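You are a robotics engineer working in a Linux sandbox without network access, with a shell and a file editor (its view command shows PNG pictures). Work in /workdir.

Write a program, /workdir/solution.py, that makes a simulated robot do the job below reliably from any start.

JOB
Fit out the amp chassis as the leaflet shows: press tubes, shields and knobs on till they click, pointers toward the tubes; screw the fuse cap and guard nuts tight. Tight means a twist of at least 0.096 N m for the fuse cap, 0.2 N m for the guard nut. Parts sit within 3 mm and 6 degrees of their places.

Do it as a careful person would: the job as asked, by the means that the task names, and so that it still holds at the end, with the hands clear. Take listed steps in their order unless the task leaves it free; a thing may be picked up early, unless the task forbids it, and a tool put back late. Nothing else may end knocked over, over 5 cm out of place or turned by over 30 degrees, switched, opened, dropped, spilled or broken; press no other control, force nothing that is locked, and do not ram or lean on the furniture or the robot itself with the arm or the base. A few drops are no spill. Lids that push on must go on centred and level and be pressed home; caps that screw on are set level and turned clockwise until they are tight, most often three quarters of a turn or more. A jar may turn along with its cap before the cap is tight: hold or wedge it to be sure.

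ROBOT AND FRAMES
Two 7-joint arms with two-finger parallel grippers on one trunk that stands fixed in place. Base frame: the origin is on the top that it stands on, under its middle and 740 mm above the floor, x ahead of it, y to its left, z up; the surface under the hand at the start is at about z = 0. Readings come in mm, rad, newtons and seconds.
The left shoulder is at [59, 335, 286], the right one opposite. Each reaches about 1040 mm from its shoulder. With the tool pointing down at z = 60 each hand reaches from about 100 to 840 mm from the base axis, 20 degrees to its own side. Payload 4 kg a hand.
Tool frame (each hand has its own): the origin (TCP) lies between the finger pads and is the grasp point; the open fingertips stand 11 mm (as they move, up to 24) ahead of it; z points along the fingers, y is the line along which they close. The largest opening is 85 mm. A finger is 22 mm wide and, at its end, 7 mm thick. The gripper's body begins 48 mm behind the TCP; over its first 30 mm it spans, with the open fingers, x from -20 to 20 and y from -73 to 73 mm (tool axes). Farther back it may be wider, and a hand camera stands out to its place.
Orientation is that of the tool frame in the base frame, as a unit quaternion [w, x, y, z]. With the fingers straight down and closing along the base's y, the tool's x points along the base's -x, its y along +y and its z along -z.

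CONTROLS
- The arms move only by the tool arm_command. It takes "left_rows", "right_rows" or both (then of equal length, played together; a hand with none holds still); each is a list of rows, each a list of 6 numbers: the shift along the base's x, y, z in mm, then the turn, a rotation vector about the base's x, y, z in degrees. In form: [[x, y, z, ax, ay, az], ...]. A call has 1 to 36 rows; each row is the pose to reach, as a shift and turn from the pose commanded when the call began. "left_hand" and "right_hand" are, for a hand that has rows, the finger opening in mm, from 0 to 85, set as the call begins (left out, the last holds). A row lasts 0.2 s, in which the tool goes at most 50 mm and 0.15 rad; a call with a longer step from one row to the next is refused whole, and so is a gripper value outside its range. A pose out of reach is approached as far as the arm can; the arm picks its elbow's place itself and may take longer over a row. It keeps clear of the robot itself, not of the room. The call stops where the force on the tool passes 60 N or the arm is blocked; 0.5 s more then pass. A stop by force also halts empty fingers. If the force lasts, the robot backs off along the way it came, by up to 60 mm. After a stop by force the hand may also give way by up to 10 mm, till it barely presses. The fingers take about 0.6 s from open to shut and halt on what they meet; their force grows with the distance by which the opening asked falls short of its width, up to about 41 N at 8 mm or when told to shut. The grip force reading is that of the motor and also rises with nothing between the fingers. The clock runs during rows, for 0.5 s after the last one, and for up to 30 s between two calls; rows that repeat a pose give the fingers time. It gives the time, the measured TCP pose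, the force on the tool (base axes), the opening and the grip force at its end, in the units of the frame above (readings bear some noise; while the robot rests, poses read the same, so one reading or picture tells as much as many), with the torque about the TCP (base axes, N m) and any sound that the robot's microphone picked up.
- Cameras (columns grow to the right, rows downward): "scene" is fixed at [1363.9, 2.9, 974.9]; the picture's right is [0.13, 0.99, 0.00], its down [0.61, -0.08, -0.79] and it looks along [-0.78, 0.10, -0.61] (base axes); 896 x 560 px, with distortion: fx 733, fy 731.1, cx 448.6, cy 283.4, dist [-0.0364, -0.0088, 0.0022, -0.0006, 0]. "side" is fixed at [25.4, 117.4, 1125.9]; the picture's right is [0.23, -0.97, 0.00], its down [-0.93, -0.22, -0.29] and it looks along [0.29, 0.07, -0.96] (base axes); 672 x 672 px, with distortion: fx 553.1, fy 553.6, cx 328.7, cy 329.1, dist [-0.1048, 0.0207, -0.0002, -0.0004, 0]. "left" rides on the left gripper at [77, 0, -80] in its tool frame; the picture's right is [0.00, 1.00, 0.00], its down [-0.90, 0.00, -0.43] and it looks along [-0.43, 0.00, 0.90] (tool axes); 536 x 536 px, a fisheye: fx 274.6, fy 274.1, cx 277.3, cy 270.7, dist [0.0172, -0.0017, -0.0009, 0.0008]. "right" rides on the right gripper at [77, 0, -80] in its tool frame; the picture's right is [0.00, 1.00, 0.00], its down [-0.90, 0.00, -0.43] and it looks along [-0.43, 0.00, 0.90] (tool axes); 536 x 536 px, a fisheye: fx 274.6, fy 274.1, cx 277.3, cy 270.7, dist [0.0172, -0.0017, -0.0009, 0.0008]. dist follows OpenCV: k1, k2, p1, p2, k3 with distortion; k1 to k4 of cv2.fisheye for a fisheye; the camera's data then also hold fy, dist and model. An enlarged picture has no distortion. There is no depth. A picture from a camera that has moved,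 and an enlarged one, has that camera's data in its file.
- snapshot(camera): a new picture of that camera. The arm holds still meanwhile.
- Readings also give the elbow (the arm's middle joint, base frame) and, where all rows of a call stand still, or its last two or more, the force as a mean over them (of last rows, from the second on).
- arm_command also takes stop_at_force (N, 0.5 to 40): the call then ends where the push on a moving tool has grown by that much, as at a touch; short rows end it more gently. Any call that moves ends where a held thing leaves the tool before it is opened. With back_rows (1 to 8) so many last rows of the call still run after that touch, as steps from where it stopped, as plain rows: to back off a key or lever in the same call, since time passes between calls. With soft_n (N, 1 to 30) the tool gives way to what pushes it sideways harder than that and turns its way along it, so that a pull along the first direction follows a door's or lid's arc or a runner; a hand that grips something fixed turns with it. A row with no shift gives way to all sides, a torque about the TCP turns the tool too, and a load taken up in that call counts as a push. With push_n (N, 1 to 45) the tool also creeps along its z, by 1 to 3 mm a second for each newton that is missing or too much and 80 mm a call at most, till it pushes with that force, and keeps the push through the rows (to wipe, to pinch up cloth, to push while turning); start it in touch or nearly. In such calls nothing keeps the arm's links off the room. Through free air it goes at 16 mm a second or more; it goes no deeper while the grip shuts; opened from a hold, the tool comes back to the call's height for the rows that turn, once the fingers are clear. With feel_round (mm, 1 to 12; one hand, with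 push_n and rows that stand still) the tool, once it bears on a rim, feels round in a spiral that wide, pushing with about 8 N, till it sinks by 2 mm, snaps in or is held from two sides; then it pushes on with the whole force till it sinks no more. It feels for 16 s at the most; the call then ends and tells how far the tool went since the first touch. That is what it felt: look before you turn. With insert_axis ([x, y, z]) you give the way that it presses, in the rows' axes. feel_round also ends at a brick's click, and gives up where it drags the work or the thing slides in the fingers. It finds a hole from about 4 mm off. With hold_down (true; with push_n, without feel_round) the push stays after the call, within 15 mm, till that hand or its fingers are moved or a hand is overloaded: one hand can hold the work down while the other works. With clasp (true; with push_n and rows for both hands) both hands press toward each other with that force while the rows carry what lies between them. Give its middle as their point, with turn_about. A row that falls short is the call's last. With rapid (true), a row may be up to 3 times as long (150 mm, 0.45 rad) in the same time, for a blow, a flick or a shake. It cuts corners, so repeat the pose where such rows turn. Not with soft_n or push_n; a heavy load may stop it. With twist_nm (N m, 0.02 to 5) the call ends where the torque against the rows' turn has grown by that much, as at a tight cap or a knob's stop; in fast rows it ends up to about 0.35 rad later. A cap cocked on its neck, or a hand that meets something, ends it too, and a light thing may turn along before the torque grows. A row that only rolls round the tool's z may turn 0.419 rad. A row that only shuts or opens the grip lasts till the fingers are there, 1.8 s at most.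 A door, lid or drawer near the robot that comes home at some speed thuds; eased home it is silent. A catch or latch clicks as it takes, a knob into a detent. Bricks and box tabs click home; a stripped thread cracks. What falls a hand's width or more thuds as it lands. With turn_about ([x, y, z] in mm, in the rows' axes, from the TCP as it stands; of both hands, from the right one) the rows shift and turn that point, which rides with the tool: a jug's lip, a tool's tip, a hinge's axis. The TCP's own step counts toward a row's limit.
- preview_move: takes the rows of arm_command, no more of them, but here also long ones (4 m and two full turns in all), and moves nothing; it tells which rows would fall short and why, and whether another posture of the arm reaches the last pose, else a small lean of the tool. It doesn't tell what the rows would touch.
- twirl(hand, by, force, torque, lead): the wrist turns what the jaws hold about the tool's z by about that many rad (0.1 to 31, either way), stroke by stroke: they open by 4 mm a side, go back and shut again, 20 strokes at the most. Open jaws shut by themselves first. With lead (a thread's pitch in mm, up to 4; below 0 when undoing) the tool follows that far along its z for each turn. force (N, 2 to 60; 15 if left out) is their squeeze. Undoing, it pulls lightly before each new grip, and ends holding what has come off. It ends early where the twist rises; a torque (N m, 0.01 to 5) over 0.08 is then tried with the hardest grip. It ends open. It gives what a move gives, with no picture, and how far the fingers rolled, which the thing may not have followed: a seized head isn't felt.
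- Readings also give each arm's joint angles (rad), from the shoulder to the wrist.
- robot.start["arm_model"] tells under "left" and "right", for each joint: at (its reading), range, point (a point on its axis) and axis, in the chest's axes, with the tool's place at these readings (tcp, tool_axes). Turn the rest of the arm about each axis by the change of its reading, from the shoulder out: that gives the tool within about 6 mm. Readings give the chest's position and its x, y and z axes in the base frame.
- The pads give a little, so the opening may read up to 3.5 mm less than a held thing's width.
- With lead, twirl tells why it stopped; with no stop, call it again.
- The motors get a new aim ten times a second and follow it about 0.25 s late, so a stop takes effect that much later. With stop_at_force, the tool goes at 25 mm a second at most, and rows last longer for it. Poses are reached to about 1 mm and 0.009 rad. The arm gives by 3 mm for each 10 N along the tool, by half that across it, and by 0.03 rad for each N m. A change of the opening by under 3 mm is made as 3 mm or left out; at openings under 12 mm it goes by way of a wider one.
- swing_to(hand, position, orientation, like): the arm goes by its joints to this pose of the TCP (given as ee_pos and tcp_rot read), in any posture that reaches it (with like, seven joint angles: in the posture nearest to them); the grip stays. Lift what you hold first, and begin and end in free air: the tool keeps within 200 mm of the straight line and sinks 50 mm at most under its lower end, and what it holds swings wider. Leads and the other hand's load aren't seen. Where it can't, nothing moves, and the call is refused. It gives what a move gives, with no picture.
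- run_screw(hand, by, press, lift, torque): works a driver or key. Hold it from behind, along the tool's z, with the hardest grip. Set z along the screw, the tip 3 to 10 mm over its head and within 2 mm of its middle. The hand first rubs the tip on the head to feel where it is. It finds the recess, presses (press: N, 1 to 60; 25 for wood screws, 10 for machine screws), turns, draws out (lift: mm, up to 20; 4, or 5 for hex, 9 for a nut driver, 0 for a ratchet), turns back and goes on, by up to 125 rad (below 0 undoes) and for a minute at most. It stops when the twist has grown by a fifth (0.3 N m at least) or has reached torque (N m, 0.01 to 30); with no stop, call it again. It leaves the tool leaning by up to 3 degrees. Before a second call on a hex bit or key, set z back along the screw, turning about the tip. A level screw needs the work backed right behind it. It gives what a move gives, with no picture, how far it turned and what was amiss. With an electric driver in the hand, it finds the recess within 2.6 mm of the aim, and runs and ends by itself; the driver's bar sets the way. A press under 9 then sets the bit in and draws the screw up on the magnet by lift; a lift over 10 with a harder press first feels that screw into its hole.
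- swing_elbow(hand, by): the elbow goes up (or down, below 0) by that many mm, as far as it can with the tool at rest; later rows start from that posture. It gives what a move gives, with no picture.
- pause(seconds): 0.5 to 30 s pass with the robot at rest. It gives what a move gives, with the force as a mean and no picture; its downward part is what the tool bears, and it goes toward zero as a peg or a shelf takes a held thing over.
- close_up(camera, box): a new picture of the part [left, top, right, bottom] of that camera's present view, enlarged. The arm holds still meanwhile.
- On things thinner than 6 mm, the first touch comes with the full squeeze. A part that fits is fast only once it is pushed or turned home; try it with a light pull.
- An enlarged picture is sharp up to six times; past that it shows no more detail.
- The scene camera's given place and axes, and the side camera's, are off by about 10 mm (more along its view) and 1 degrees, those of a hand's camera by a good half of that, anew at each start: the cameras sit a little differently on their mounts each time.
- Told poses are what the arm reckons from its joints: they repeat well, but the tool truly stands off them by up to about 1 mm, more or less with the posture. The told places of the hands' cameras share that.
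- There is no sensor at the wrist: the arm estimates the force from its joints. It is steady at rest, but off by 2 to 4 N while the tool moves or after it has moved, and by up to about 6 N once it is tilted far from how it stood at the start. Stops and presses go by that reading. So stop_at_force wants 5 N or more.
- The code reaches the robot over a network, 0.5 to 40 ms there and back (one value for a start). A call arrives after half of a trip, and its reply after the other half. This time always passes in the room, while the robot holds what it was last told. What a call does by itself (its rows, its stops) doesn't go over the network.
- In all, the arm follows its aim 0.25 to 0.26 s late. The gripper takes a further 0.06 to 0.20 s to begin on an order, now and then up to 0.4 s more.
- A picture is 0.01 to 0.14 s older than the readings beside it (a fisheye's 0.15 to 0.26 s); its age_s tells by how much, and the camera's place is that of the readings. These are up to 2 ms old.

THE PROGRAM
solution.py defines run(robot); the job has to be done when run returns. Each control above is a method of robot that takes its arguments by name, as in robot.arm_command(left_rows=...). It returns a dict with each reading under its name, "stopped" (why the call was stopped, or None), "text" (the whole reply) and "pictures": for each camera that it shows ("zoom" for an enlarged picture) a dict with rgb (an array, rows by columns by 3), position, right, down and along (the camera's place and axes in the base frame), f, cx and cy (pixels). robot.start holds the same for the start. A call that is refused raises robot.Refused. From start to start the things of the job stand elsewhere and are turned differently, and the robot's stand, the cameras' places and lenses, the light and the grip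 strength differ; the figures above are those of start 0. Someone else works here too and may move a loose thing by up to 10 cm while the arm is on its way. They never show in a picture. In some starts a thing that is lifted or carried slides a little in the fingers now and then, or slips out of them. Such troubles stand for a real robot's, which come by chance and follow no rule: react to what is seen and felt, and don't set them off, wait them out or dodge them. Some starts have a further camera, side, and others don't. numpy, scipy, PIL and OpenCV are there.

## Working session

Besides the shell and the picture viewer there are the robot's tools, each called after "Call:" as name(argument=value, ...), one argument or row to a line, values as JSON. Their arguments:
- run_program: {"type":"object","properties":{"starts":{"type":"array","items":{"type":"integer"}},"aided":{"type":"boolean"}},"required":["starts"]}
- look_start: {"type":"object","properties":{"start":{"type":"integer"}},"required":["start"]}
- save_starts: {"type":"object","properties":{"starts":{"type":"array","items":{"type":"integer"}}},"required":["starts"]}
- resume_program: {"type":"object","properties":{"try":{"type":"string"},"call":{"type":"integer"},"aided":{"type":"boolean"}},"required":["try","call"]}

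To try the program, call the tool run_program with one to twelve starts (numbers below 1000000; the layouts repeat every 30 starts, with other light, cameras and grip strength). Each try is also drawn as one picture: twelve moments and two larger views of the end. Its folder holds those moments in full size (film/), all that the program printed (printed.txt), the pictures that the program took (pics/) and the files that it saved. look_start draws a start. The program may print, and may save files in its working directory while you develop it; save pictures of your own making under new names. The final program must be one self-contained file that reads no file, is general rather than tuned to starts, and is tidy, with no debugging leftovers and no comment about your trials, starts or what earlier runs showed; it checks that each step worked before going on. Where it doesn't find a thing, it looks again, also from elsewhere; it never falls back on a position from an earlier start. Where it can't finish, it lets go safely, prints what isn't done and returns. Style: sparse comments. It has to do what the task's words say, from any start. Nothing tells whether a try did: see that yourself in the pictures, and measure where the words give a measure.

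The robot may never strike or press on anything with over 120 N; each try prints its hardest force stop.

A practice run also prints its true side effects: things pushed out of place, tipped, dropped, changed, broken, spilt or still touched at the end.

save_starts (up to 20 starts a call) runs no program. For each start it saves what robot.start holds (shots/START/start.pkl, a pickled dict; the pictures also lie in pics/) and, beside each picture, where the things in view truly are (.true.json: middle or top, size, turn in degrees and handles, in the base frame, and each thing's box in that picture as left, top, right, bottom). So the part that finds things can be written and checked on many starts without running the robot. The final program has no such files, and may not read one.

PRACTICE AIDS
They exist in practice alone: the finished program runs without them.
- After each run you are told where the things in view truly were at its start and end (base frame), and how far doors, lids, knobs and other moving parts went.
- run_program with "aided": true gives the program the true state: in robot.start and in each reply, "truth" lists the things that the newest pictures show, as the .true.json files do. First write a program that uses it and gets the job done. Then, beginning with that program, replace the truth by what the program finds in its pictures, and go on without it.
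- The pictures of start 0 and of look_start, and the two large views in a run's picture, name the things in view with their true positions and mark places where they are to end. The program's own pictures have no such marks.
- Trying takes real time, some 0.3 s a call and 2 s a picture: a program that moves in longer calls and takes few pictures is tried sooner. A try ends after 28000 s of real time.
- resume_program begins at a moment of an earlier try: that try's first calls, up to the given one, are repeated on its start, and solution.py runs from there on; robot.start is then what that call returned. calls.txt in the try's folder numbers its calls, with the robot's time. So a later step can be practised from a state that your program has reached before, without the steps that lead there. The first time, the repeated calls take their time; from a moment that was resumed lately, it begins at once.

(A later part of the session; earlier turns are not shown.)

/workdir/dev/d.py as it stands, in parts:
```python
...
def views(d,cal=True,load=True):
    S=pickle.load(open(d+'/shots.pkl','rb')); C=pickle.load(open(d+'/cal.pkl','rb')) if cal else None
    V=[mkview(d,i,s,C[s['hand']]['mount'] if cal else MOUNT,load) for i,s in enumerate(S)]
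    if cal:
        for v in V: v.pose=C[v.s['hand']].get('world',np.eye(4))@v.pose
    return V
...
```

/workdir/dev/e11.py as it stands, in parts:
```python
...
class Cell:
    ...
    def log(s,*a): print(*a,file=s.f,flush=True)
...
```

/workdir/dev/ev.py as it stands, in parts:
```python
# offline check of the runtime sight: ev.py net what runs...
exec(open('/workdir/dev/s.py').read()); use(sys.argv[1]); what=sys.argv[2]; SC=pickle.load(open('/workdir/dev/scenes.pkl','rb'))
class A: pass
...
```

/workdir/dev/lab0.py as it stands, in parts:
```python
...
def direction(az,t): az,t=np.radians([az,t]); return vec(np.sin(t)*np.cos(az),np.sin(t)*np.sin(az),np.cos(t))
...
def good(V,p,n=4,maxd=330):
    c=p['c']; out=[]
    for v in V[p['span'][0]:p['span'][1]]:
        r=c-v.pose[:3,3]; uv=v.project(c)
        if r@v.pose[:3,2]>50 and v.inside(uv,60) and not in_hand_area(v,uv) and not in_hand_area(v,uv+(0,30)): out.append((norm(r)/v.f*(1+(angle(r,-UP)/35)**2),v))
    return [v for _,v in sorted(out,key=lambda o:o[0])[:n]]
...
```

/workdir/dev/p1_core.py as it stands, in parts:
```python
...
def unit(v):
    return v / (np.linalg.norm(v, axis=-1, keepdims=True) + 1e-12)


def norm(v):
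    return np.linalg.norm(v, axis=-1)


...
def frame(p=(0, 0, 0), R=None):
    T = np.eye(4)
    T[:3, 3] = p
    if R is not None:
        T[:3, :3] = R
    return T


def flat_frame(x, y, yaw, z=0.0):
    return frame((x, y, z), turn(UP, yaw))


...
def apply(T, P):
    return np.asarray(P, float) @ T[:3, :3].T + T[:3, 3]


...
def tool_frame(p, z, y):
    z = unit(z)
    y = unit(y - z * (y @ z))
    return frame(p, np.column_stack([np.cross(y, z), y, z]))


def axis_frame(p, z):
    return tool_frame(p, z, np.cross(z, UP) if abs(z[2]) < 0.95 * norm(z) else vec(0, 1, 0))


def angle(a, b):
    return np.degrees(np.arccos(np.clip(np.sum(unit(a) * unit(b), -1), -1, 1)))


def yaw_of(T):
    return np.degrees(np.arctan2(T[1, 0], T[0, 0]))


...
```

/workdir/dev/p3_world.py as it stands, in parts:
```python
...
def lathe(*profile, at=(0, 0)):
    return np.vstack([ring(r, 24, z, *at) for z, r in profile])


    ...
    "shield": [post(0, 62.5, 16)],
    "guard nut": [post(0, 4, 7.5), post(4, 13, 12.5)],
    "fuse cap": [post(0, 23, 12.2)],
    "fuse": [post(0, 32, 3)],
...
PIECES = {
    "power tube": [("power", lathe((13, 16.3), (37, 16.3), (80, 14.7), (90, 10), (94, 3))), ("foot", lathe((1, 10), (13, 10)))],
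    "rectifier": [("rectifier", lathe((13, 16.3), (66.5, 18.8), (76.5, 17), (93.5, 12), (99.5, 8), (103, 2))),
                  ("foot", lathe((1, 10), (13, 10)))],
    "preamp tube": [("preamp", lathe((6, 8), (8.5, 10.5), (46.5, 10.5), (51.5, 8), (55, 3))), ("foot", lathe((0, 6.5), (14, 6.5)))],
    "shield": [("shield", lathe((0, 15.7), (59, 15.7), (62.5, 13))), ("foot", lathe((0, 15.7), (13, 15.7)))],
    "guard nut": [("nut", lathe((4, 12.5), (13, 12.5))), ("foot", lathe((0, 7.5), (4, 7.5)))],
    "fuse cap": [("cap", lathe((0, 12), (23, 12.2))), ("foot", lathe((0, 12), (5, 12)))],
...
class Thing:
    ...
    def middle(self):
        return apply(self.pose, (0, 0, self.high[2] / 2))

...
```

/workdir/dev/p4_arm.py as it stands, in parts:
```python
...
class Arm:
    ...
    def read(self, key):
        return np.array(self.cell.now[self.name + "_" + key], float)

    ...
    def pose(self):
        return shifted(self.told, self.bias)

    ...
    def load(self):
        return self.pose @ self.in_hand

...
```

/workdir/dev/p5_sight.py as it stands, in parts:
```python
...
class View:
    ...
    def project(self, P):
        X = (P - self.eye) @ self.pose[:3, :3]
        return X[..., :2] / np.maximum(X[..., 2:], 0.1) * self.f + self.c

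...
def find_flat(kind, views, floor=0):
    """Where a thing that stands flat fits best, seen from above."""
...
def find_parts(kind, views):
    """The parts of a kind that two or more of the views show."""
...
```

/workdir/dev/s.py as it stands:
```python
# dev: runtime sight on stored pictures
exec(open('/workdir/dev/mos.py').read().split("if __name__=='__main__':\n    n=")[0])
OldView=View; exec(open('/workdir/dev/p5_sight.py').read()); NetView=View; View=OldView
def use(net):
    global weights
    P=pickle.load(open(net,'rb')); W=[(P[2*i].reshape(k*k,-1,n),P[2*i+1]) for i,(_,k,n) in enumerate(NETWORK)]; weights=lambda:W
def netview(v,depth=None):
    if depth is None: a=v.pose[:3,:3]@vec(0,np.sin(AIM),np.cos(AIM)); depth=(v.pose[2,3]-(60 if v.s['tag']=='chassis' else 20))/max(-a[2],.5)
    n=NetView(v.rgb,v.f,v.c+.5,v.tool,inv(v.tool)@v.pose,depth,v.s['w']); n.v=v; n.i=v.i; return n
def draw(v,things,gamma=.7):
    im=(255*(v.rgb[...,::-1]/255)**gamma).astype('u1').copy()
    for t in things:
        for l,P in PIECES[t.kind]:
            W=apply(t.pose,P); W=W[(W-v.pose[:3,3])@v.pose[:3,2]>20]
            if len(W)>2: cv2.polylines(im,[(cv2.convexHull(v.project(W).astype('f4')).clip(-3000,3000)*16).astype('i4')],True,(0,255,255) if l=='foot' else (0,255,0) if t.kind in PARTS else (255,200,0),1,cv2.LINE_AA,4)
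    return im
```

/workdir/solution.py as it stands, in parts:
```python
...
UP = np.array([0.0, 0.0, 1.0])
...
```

```bash
cd /workdir/dev && cat p7_job.py
```

```text
# ---------------------------------------------------------------- the cell

FIXTURES = ("tube tray", "parts tray", "cable tray", "bin", "leaflet")
SURE = 0.4


class Cell:
    """The robot's readings and what is known of the things round it."""

    def __init__(self, robot):
        self.robot, self.now, self.clicked = robot, dict(robot.start), False
        self.fixed = {kind: Thing(kind, np.eye(4)) for kind in ("table", "trunk", "unseen")}
        self.loose, self.done = [], []
        self.arms = [Arm(self, name) for name in HANDS]

    def call(self, name, **arguments):
        try:
            reply = getattr(self.robot, name)(**arguments)
        except self.robot.Refused as refusal:
            raise Trouble(f"{name} was refused: {refusal}") from None
        self.now.update(reply)
        self.clicked |= bool(re.search("heard:.*(snap|click)", reply["text"]))
        return reply

    @property
    def chassis(self):
        return self.fixed["chassis"]

    def seated(self, kind, place):
        return Thing(kind, self.chassis.pose @ frame((*place, SEATS[kind].home)))

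    @property
    def things(self):
        return [*self.fixed.values(), *self.loose, *(arm.column for arm in self.arms), *(self.seated(*step) for step in self.done)]

    def besides(self, part):
        return [thing for thing in self.things if thing is not part]

    def make_way(self, arm):
        for other in self.arms:
            aside = frame((300, 560 * other.side, 380), turn(UP, 90 * other.side) @ DOWN)
            if other is not arm and norm(other.pose[:3, 3] - aside[:3, 3]) > 30:
                other.travel(other.posture([aside], other.obstacles())[0])

    def arm_near(self, point):
        return self.arms[int(point[1] < 0)]

    def survey(self):
        """Find the chassis, set both cameras true by it, and find everything else."""
        arms, views = sorted(self.arms, key=lambda arm: abs(arm.pose[1, 3])), []
        for _ in range(3):
            views += arms[0].look([(290, y, 50) for y in (-110, 0, 110)], 370, views, 180)
            chassis = find_flat("chassis", views)
            if chassis and fit(chassis, views, FLAT, reaches=(25, 18, 12, 8, 5), arm=arms[0]).sureness > 0.3:
                break
        else:
            raise Trouble("the chassis is not to be seen")
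        self.fixed["chassis"], views = chassis, []
        for arm in arms:
            self.calibrate(arm, arm is arms[0])
            views += self.sweep(arm)
        for kind in FIXTURES:
            self.fixed[kind] = fit(find_flat(kind, views), views, FLAT, reaches=(20, 12, 8, 5, 4))
        del self.fixed["unseen"]
        self.take_in(views)

    def calibrate(self, arm, first):
        targets = apply(self.chassis.pose, [(0, 90, 60), (-40, 0, 60), (20, 90, 60), (-50, -70, 60)] * 2)
        seen = Thing("chassis", self.chassis.pose)
        fit(seen, arm.look(targets, 250), vec(9, 9, 9, 1e-5, 1e-5, 1), reaches=(22, 16, 12, 8, 5, 4, 3, 3), arm=arm)
        if first:
            self.chassis.pose = lifted(seen.pose, -seen.pose[2, 3])
        arm.shift += self.chassis.pose[:3, 3] - seen.pose[:3, 3]

    def sweep(self, arm, earlier=()):
        x, y = self.chassis.pose[:2, 3]
        places = [(-150, 60), (20, 20), (150, 150), (160, 330), (120, 480), (0, 500), (-160, 470), (0, 330), (-170, 250), (0, 230)]
        return arm.look([(max(x + a, 130), y + arm.side * b, 10) for a, b in places], 380, earlier, 180)

    def take_in(self, views, near=None):
        """Bring the list of loose parts up to date with the views, everywhere or near a point."""
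        found = sorted((part for kind in PARTS for part in find_parts(kind, views)), key=lambda part: -part.sureness)
        seated, fixed, fresh = [self.seated(*step) for step in self.done], list(self.fixed.values()), []
        for part in found:
            if clearance(part.middle[None, None], 0, fixed)[0] > 0 and not any(same_place(part, t) for t in seated + fresh):
                fresh.append(part)
        kept = [part for part in self.loose if near is not None and norm(part.middle - near) > 70]
        self.loose = kept + [part for part in fresh if not any(same_place(part, t) for t in kept)]

    def inspect(self, point, distance=200):
        views = self.arm_near(point).look([point] * 3, distance)
        self.take_in(views, point)
        return views

    def find(self, kind):
        """A loose part of the kind, seen from close by."""
        earlier = []
        for _ in range(6):
            parts = sorted((part for part in self.loose if part.kind == kind), key=lambda part: -part.sureness)
            parts = parts[:PARTS[kind] - sum(step[0] == kind for step in self.done)]
            if not parts:
                earlier = [view for arm in self.arms for view in self.sweep(arm, earlier)]
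                self.take_in(earlier)
                continue
            if part := self.closer(max(parts, key=lambda part: part.middle[2])):
                return part
        raise Trouble(f"no {kind} is to be found")

    def closer(self, part):
        self.inspect(part.middle, 300 if part.kind == "guard" else 200)
        seen = [p for p in self.loose if p.kind == part.kind and p.sureness > SURE and norm(p.middle - part.middle) < 50]
        return min(seen, key=lambda p: norm(p.middle - part.middle), default=None)


def same_place(a, b):
    return norm(a.middle - b.middle) < (60 if a.kind == b.kind == "guard" else 11)


# ---------------------------------------------------------------- handling

def pick(cell, plan):
    arm, part, grasp, hold = plan.arm, plan.part, plan.grasp, plan.grasp.hold
    cell.make_way(arm)
    arm.grip(grasp.opening)
    arm.travel(picking(arm, grasp, arm.obstacles([part]))[0])
    before = part.pose
    fit(part, [arm.picture(part.middle, 170 if part.kind == "guard" else 120)], vec(0.3, 0.3, 0.01, 1e-4, 1e-4, 0.01), reaches=(5, 4, 3))
    if part.sureness < 0.25 or norm(part.pose[:3, 3] - before[:3, 3]) > 6:
        raise Trouble(f"the {part.kind} is not where it was")
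    tool = part.pose @ inv(before) @ grasp.tool
    arm.line(backed(tool, 45))
    for _ in range(2):
        if norm(arm.pose[:3, 3] - tool[:3, 3]) > 0.5:
            arm.line(tool, step=3, stop_at_force=7)
    off = inv(arm.pose) @ tool
    if norm(off[:3, 3]) < 2:
        arm.grip(hold.width - 10)
    if norm(off[:3, 3]) >= 2 or abs(arm.width - hold.width) > 3:
        let_go(arm, grasp.opening)
        raise Trouble(f"the fingers missed the {part.kind}")
    cell.loose.remove(part)
    arm.held, arm.gripped = part, arm.width
    arm.in_hand = frame(off[:3, 3] * (1, 0, 1), turn(rotvec(off[:3, :3]) * (0, 1, 0))) @ hold.pose
    if arm.line(lifted(arm.pose, 70), step=5, stop_at_force=25)["stopped"]:
        raise Trouble(f"the {part.kind} does not come up")


def let_go(arm, opening=None):
    arm.held = None
    arm.grip(opening or arm.width + 9)
    arm.line(backed(arm.pose, 60), step=10)


def bring(arm, goal):
    """Carry the held part to above the goal; its pose at the goal."""
    _, tool, q = placing(arm, Hold(arm.in_hand, arm.gripped, 0, 0), goal, arm.obstacles())
    arm.travel(q)
    return tool @ arm.in_hand


def put_down(cell, arm, goal):
    part, pose = arm.held, bring(arm, goal)
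    arm.line(lifted(pose, 15) @ inv(arm.in_hand))
    arm.sink(pose[2, 3] - 3)
    part.pose = arm.load
    cell.loose.append(part)
    let_go(arm)


def push(cell, part, arm, q, start, end):
    cell.make_way(arm)
    arm.grip(0)
    arm.travel(q)
    arm.line(backed(start, 45))
    if not arm.line(start, step=3, stop_at_force=7)["stopped"]:
        arm.line(end, step=4, stop_at_force=9)
    part.pose = shifted(part.pose, arm.pose[:3, 3] - start[:3, 3])
    arm.line(backed(shifted(arm.pose, 2 * unit(start[:3, 3] - end[:3, 3])), 60), step=10)


def rearrange(cell, part, goal=None):
    """Put the part somewhere else, and so that it can go on from there to the goal if there is one."""
    things = cell.besides(part)
    options = grasps(part, things)
    for rest in rests(part, cell.chassis, things) if options else ():
        plan = best_plan(cell.arms, part, options, rest, things, 6)
        if plan and (goal is None or leads_on(cell, Thing(part.kind, rest.poses[0]), goal, things)):
            pick(cell, plan)
            put_down(cell, plan.arm, rest)
            return True
    if way := best_push(cell.arms, part, things):
        push(cell, part, *way)
    return bool(way)


def leads_on(cell, part, goal, things):
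    if part.axis[2] < 0.5 and not goal.slant:
        goal = Goal(frame(part.middle - UP * part.high[1]) @ spins(15))
    return best_plan(cell.arms, part, grasps(part, things), goal, things, 1)


def recover(cell):
    """After trouble, put down what a hand holds, or look for it if it has slipped out."""
    for arm in cell.arms:
        if arm.held and arm.width < arm.gripped - 3:
            below, arm.held = arm.load[:3, 3] * (1, 1, 0) + 40 * UP, None
            arm.line(lifted(arm.pose, 40), stop_at_force=10)
            cell.inspect(below, 320)
        elif arm.held:
            arm.line(lifted(arm.pose, 40), stop_at_force=10)
            arm.held.pose, hold = arm.load, Hold(arm.in_hand, arm.gripped, 0, 0)
            for rest in rests(arm.held, cell.chassis, cell.things):
                if placing(arm, hold, rest, arm.obstacles())[0] < np.inf:
                    return put_down(cell, arm, rest)


# ---------------------------------------------------------------- fitting

def insert(cell, arm, kind, goal):
    """Lower the held part into its seat."""
    seat, pose = SEATS[kind], bring(arm, goal)
    arm.settle(lifted(pose, goal.rise) @ inv(arm.in_hand))
    arm.picture(arm.load[:3, 3], 150)
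    cell.clicked, caught = False, (seat.ledge - seat.rest) / 2 + 2.5
    if arm.sink(seat.rest - 2.5) > caught:
        arm.command([[0] * 6] * 3, push_n=10, feel_round=4, insert_axis=[0, 0, -1])
        if arm.sink(seat.rest - 2.5) > caught:
            arm.line(lifted(arm.pose, goal.rise - 30), stop_at_force=15)
            raise Trouble(f"the {kind} does not go into its seat")


def press_on_top(cell, arm, part):
    hold = Hold(frame((0, 0, tip(0) + part.high[2] + 2), DOWN), 0, 0, 0)
    arm.grip(0)
    _, tool, q = placing(arm, hold, Goal(part.pose @ spins(15), 20), arm.obstacles())
    cell.loose.append(part)
    try:
        arm.travel(q)
    finally:
        cell.loose.remove(part)
    arm.line(lifted(tool, -4), step=2, stop_at_force=6)
    arm.press(46)
    arm.line(backed(arm.pose, 60))


def screw(cell, arm, kind):
    """Run the part down stroke by stroke, then tighten it."""
    seat, width, middle = SEATS[kind], arm.gripped, arm.pose
    things, ends = arm.obstacles(), []
    for way in (-1, 1):
        rolls = way * np.arange(5, 80, 5)
        poses = np.array([rolled(lifted(middle, seat.home - seat.rest), by) for by in rolls])
        free = (hand_gap(poses, width + 9, things) > 2.5) & (arm.kin.slack(arm.q + np.radians(rolls)[:, None] * arm.kin.roll) > 0.15)
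        ends.append(way * 5 * np.cumprod(free).sum())
    arm.held, turned, full = None, 0.0, 360 * (seat.rest - seat.home)

    def wind_back():
        T = rolled(lifted(middle, -min(turned, full) / 360), ends[0])
        arm.line(T, width=width + 9)

    while turned < full + 500:
        wind_back()
        before = arm.pose
        stopped = arm.line(rolled(before, ends[1] - ends[0]), width=width - 3, twist_nm=0.09)["stopped"]
        turned += angle(arm.pose[:3, 0], before[:3, 0])
        if arm.width < width - 1.5 or stopped and turned > full / 2:
            break
    for _ in range(6):
        wind_back()
        by = min(np.radians(ends[1] - ends[0]) - 0.15, 1.0)
        if "rose to the torque" in cell.call("twirl", hand=arm.name, by=by, force=25, torque=TWIST[kind], lead=1)["text"]:
            return let_go(arm, width + 9)
    let_go(arm, width + 9)
    raise Trouble(f"the {kind} does not get tight")


def fasten(cell, arm, home):
    kind = home.kind
    if kind in TWIST:
        return screw(cell, arm, kind)
    clicks = kind not in ("guard", "fuse")
    if clicks:
        arm.press(30)
    let_go(arm)
    if clicks and not cell.clicked:
        press_on_top(cell, arm, home)
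    if clicks and not cell.clicked:
        raise Trouble(f"the {kind} does not click")


def install(cell, kind, place):
    seat = SEATS[kind]
    part = cell.find(kind)
    home, things = cell.seated(kind, place), cell.besides(part)
    goal = Goal(home.pose @ symmetries(kind), seat.over - seat.home, seat.slant, kind in TWIST)
    if plan := best_plan(cell.arms, part, grasps(part, things), goal, things):
        pick(cell, plan)
        insert(cell, plan.arm, kind, goal)
        fasten(cell, plan.arm, home)
        plan.arm.picture(home.middle, 150)
        cell.done.append((kind, place))
    elif not rearrange(cell, part, goal):
        skin = apply(part.pose, part.skin())
        for other in sorted((t for t in cell.loose if t is not part), key=lambda t: t.distance(skin).min())[:3]:
            if other.distance(skin).min() < 90 and (other := cell.closer(other)) and rearrange(cell, other):
                return
        raise Trouble(f"there is no way to take the {kind}")


def run(robot):
    cell = Cell(robot)
    steps = [(kind, place) for kind, seat in SEATS.items() for place in seat.places]
    try:
        cell.survey()
        for step in steps:
            for _ in range(9):
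                try:
                    recover(cell)
                    install(cell, *step)
                except Trouble as trouble:
                    print(trouble)
                if step in cell.done:
                    break
        recover(cell)
        cell.make_way(None)
    except Trouble as trouble:
        print(trouble)
    missing = [kind for kind, place in steps if (kind, place) not in cell.done]
    print("Not done: " + ", ".join(missing) if missing else "All parts are fitted.")
```

```bash
cd /workdir && sed -i "s/^        for l,P in PIECES\[k\]: cv2.polylines/        for l,P in (PIECES[k] if t['pose'] is not None else []): cv2.polylines/" /tmp/a.py && python3 /tmp/a.py
```

```text
(no output)
```

View /workdir/view/a.png

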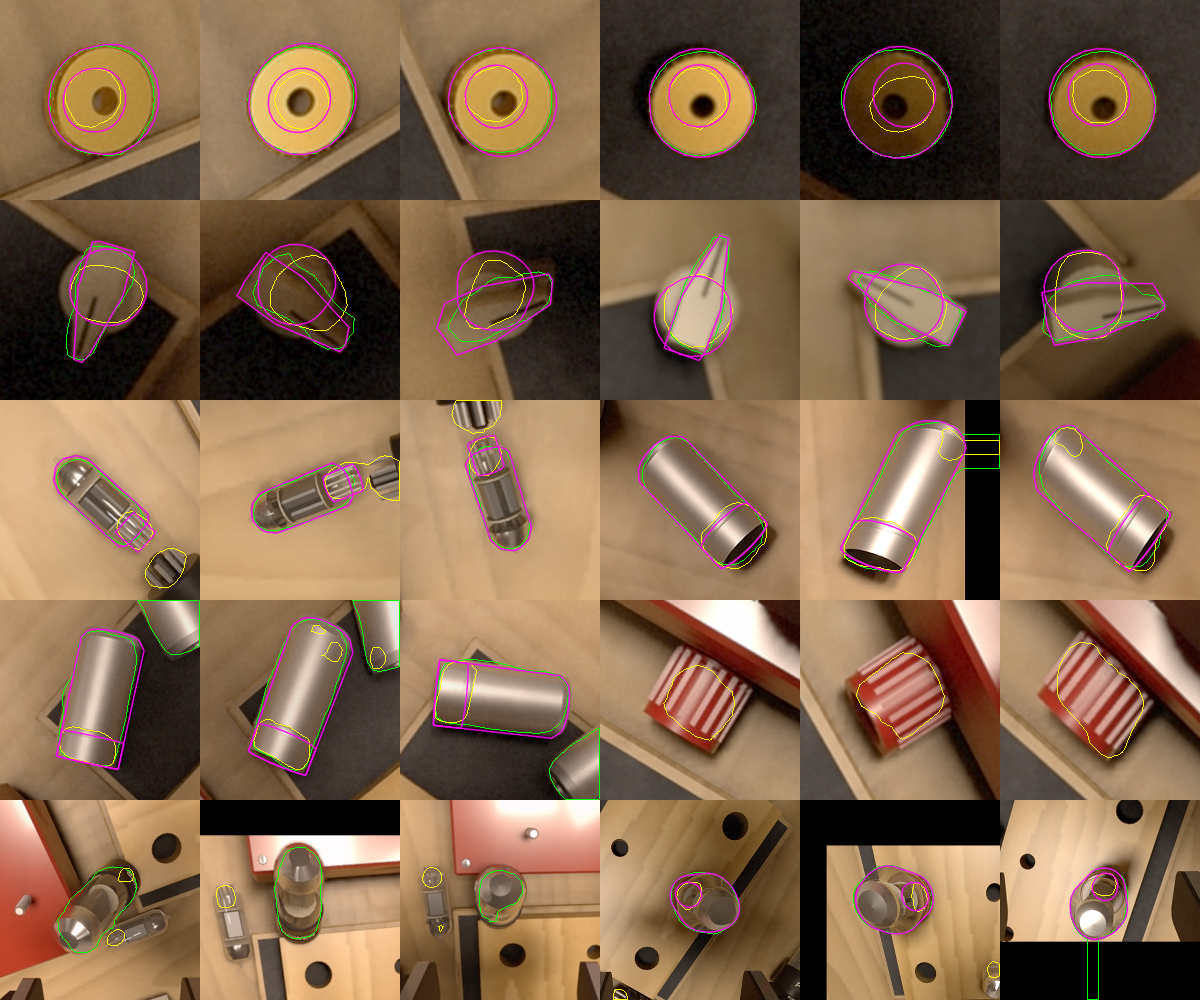

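```bash
cd /workdir
python3 - <<'E'
import re
p='/workdir/dev/p3_world.py'; s=open(p).read()
s=s.replace('''"guard nut": [("nut", lathe((4, 12.5), (13, 12.5))), ("foot", lathe((0, 7.5), (4, 7.5)))],''','''"guard nut": [("nut", lathe((4, 12.5), (13, 12.5))), ("foot", lathe((0, 7.5), (4, 7.5)))],''')
open(p,'w').write(s)
E
cp dev/scenes.pkl dev/scenes_old.pkl
cat > dev/relab.py <<'E'
# orientation of tilted parts from picture gradients
exec(open('/workdir/dev/s.py').read()); SC=pickle.load(open('/workdir/dev/scenes_old.pkl','rb'))
def grad(v):
    if not hasattr(v,'g'):
        v.rgb=cv2.imread(v.path)[...,::-1].copy(); g=cv2.GaussianBlur(np.log(v.rgb.astype('f4')+12),(0,0),1.2); v.g=np.dstack([cv2.Sobel(g,-1,1,0),cv2.Sobel(g,-1,0,1)])/8
    return v.g
def escore(k,T,G):
    out=[]
    for v in G:
        g=grad(v); pcs=[P for l,P in PIECES[k][:1]]
        up=(v.pose[:3,3]-T[:3,3])@T[:3,2]
        if k=='guard nut': pcs+=[lathe((13,12.5)),lathe((13,3))] if up>13 else [PIECES[k][1][1]]
        if k=='fuse cap' and up>23: pcs+=[lathe((23,12))]
        if k=='knob': pcs+=[PIECES[k][1][1]]
        s=0
        for P in pcs:
            h=cv2.convexHull(v.project(apply(T,P)).astype('f4'))[:,0]; e=np.roll(h,-1,0)-h; L=norm(e); c=np.cumsum(L); t=np.linspace(0,c[-1],60,endpoint=False); i=np.searchsorted(c,t,'right').clip(0,len(h)-1)
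            at=h[i]+e[i]*(1-(c[i]-t)/L[i])[:,None]; n=unit(e[i])[:,::-1]*(1,-1); q=at.astype('f4')[None]
            a=np.dstack([cv2.remap(g[...,j*3:j*3+3],q,None,cv2.INTER_LINEAR) for j in (0,1)])[0]
            s+=np.sqrt(norm(a[:,:3]*n[:,:1]+a[:,3:]*n[:,1:])).mean()*c[-1]*norm(T[:3,3]-v.pose[:3,3])/v.f
        out.append(s)
    return np.mean(out)
def tile(v,things,c,h,n=150):
    grad(v); uv=v.project(c); z=n/2/(h*v.f/((c-v.pose[:3,3])@v.pose[:3,2])); M=np.array([[z,0,n/2-z*uv[0]],[0,z,n/2-z*uv[1]]]); im=cv2.warpAffine(draw(v,[]),M,(n,n),flags=cv2.INTER_CUBIC)
    for k,T in things:
        for l,P in PIECES[k]: cv2.polylines(im,[(cv2.convexHull((v.project(apply(T,P))*z+M[:,2]).astype('f4'))*16).astype('i4')],True,(0,255,255) if l=='foot' else (255,0,255) if l=='top' else (0,255,0),1,cv2.LINE_AA,4)
    return im
def pose_of(t,az):
    k=t['kind']; a=direction(az,t['tilt']); T=axis_frame(t['c'],a)
    if k=='knob':
        m=direction(t['yaw']+90,90); x=unit(np.cross(a,m)); x*=np.sign(x@direction(t['yaw'],90)); T=tool_frame(t['c'],a,-x)
    return T@frame((-3*(k=='knob'),0,-LEN[k]/2))
def grid(ims,n):
    ims=ims+[ims[0]*0]*(-len(ims)%n); return np.vstack([np.hstack(ims[i:i+n]) for i in range(0,len(ims),n)])
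if __name__=='__main__':
    ims=[]; AZ={}
    for n,d in enumerate(RUNS):
        V=views(d,load=False)
        for j,t in enumerate(SC[d]):
            if t['pose'] is None:
                G=good(V,t,5); azs=np.arange(0,360,4); sc=[escore(t['kind'],pose_of(t,a),G) for a in azs]; az=azs[np.argmax(sc)]; AZ[n,j]=az
                im=np.hstack([tile(v,[(t['kind'],pose_of(t,az))],t['c'],LEN[t['kind']]/2+14) for v in G[:2]]); cv2.putText(im,f"{n},{j} t{t['tilt']:.0f} az{az} y{t['yaw']:.0f}",(2,12),0,.42,(255,255,255),1); ims.append(im)
    pickle.dump(AZ,open('/workdir/dev/az.pkl','wb')); cv2.imwrite('/workdir/view/a.png',grid(ims,5)); print(len(ims))
E
time python3 dev/relab.py
```

```text
28
real	1m37.215s
user	1m34.632s
sys	0m0.619s
```

View /workdir/view/a.png

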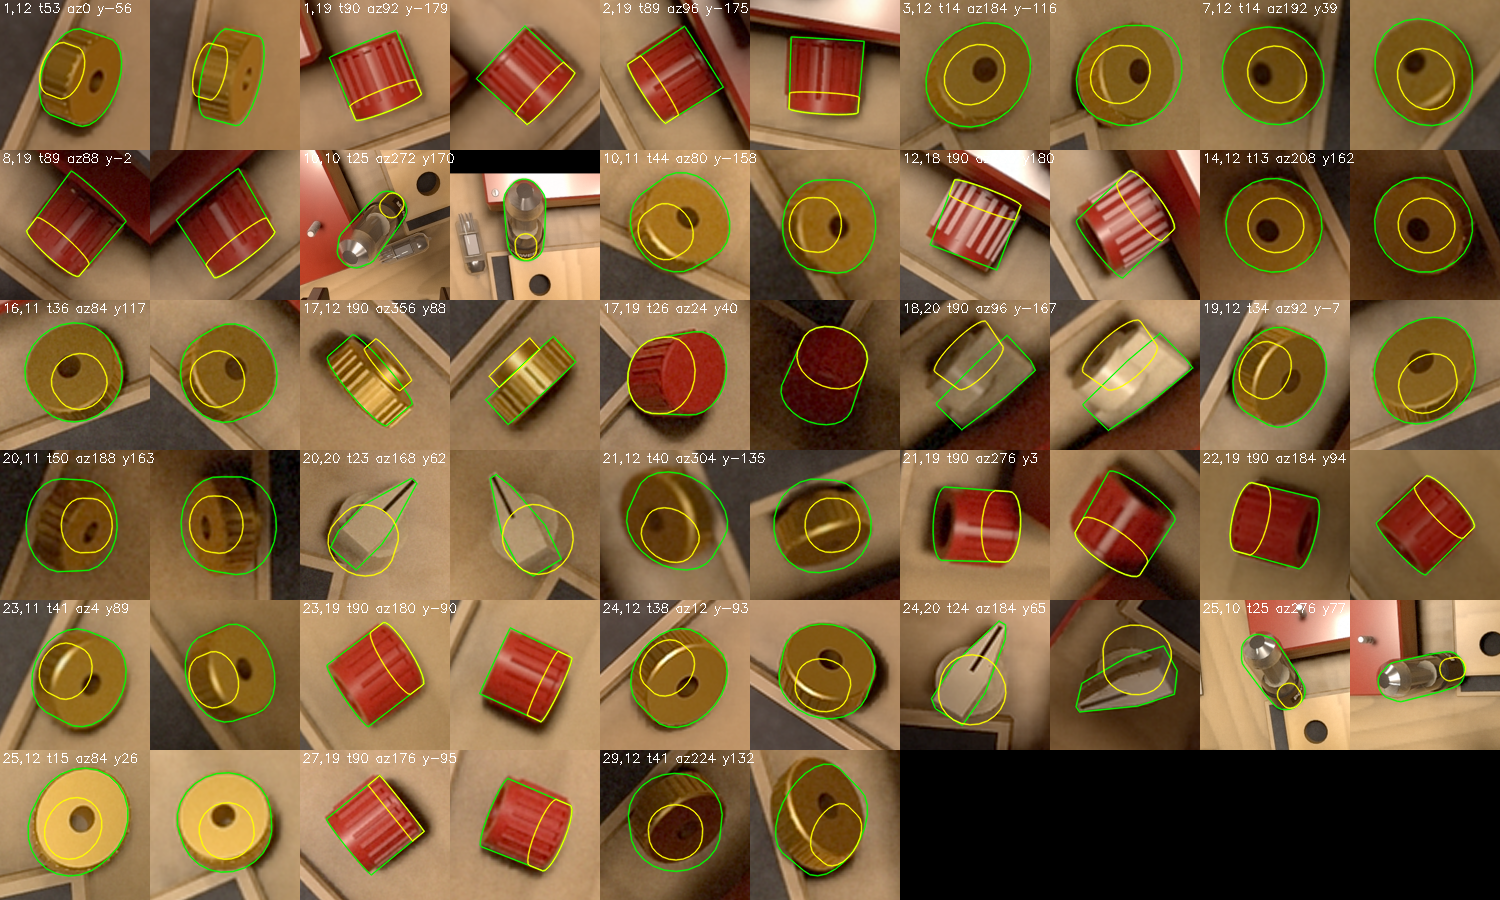

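```bash
cd /workdir && sed -i "s/v.g=np.dstack(\[cv2.Sobel(g,-1,1,0),cv2.Sobel(g,-1,0,1)\])\/8/v.g=[cv2.Sobel(g,-1,1,0)\/8,cv2.Sobel(g,-1,0,1)\/8]/; s/cv2.remap(g\[...,j\*3:j\*3+3\],q/cv2.remap(g[j],q/" dev/relab.py
cat > dev/relab2.py <<'E'
exec(open('/workdir/dev/relab.py').read().split("if __name__=='__main__':\n    ims")[0]); use('/workdir/net1.pkl')
from scipy.optimize import minimize
AZ=pickle.load(open('/workdir/dev/az.pkl','rb')); half=int(sys.argv[1]); out={}; ims={}
for key in ((12,18),(21,19),(22,19),(23,19),(27,19)): AZ[key]+=180
for key in ((20,11),(21,12),(29,12),(18,20),(20,20)): del AZ[key]
for n,d in list(enumerate(RUNS))[half::2]:
    L=SC[d]
    for j,t in enumerate(L):
        if (n,j) in AZ:
            az=AZ[n,j]
            if t['tilt']>85: az=t['yaw']+90+180*round((az-t['yaw']-90)/180)
            t['pose']=pose_of(t,az)
    V=views(d); W=[netview(v) for v in V if v.s['tag']=='survey']
    for t in L[1:6]:
        f=fit(find_flat(t['kind'],W),W,FLAT,reaches=(20,12,8,5,4))
        if norm(f.pose[:3,3]-t['pose'][:3,3])>5 or abs((yaw_of(f.pose)-yaw_of(t['pose'])+90)%180-90)>1.5: print(n,t['kind'],'replaced'); t['pose']=f.pose
    W+=[netview(v) for v in V if v.s['tag']!='survey' and v.s['hand']=='right']
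    known=[t for t in L if t['kind']=='knob']; got=[]
    for p in find_parts('knob',W):
        if any(norm(p.middle-t['c'])<16 for t in L if 'c' in t): continue
        t=dict(kind='knob',c=p.middle,span=(0,len(V))); G=good(V,t,6,400)
        if len(G)<2: continue
        res=[]
        for z in (0,8):
            mk=lambda x:flat_frame(x[0],x[1],x[2]*3,z); x0=[p.middle[0],p.middle[1],yaw_of(p.pose)/3]
            x0=max(([x0[0]+a,x0[1]+b,x0[2]+c/3] for a in(-2,0,2) for b in(-2,0,2) for c in(-12,0,12,180)),key=lambda x:escore('knob',mk(x),G))
            r=minimize(lambda x:-escore('knob',mk(x),G),x0,method='Nelder-Mead',options=dict(initial_simplex=np.array(x0)+np.vstack([np.zeros(3),np.eye(3)]),xatol=.1,fatol=1e9)); res.append((-r.fun,z,mk(r.x)))
        s,z,T=max(res,key=lambda r:r[0]); t.update(pose=T,c=apply(T,(3,0,10.5)),tilt=0,yaw=yaw_of(T)-90,est=True); got.append(t)
        im=np.hstack([tile(v,[('knob',T)],t['c'],25,94) for v in G[:2]]); cv2.putText(im,f"{n},{len(L)} z{z} {s:.0f} {p.sureness:.2f} t{angle(p.axis,UP):.0f}",(2,10),0,.4,(255,255,255),1); ims[n,len(L)]=im; L.append(t)
        if len(got)==2: break
    if len(got)<2: print(n,'only',len(got))
    out[d]=L
pickle.dump((out,ims),open(f'/tmp/half{half}.pkl','wb'))
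E
(python3 dev/relab2.py 0 & python3 dev/relab2.py 1; wait) && python3 - <<'E'
exec(open('/workdir/dev/relab.py').read().split("if __name__=='__main__':\n    ims")[0])
S={};I={}
for h in (0,1): a,b=pickle.load(open(f'/tmp/half{h}.pkl','rb')); S.update(a); I.update(b)
pickle.dump(S,open('/workdir/dev/scenes.pkl','wb')); cv2.imwrite('/workdir/view/a.png',grid([I[k] for k in sorted(I)],8))
E
```

```text
9 bin replaced
15 leaflet replaced
19 leaflet replaced
25 cable tray replaced
2 bin replaced
12 only 1
14 leaflet replaced
24 leaflet replaced
```

View /workdir/view/a.png

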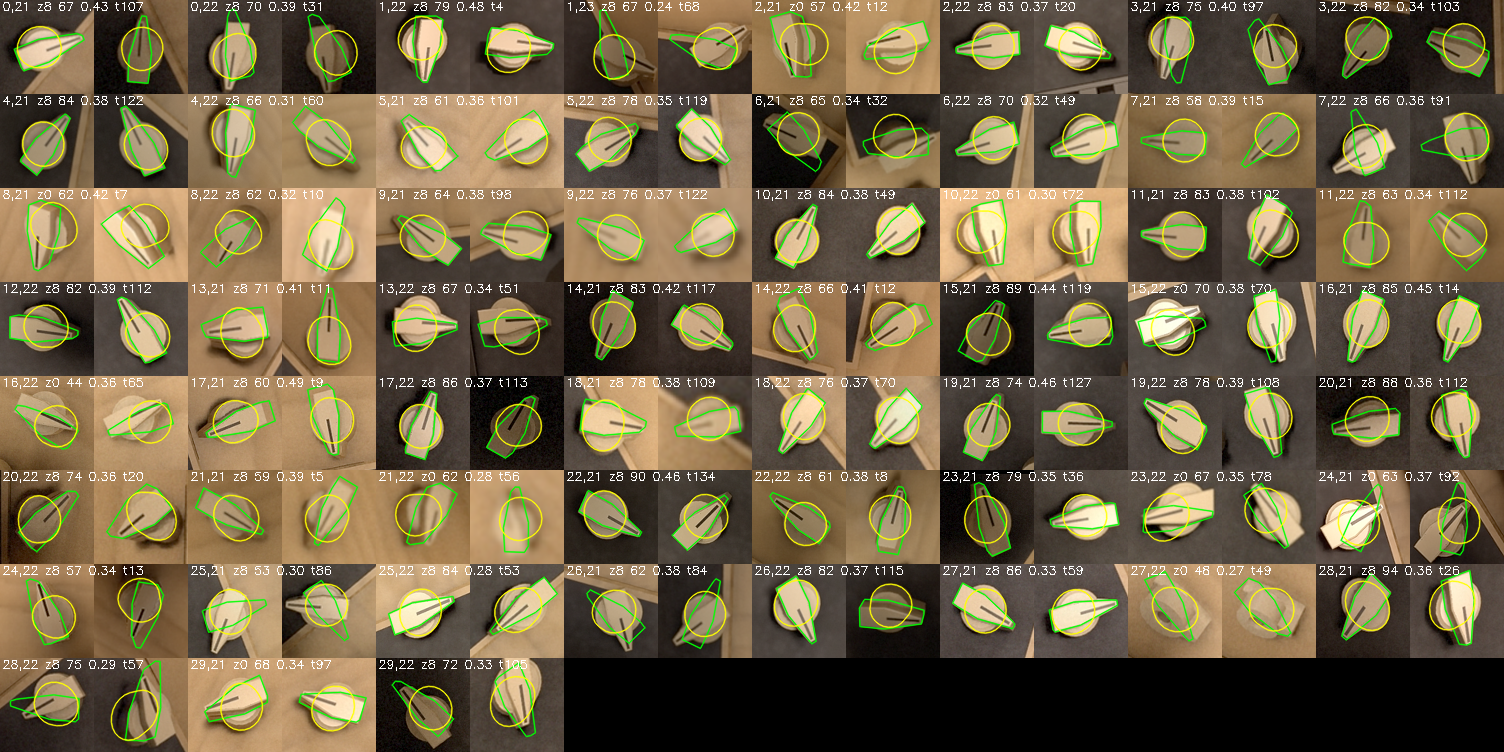

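```bash
cd /workdir && cat > /tmp/b.py <<'E'
exec(open('/workdir/dev/relab.py').read().split("if __name__=='__main__':\n    ims")[0]); SC=pickle.load(open('/workdir/dev/scenes.pkl','rb')); ims=[]
def show(n,j,idx=(0,1),ov=False):
    d=RUNS[n]; t=SC[d][j]; G=good(views(d,load=False),t,6)
    for i in idx: ims.append(tile(G[i],[(t['kind'],t['pose'])]*ov,t['c'],LEN[t['kind']]/2+(12 if t['kind'] in('knob','guard nut') else 6),250))
def first(kind,lo,hi,k=0):
    return [(n,j) for n,d in enumerate(RUNS) for j,t in enumerate(SC[d]) if t['kind']==kind and lo<=t['tilt']<=hi and not t.get('est')][k]
show(18,20,(0,1,2)); show(4,20,(0,1,2)); show(17,12); show(21,19); show(*first('fuse',0,5,3))
show(*first('shield',0,5,0)); show(*first('shield',88,92,2),idx=(0,)); show(*first('preamp tube',88,92,3),idx=(0,1));show(*first('preamp tube',0,5,3),idx=(0,))
show(*first('power tube',88,95,2)); show(*first('power tube',0,5,2),idx=(0,)); show(*first('rectifier',85,95,2)); show(*first('rectifier',0,5,2),idx=(0,))
cv2.imwrite('/workdir/view/a.png',grid(ims,6))
E
python3 /tmp/b.py
```

```text
(no output)
```

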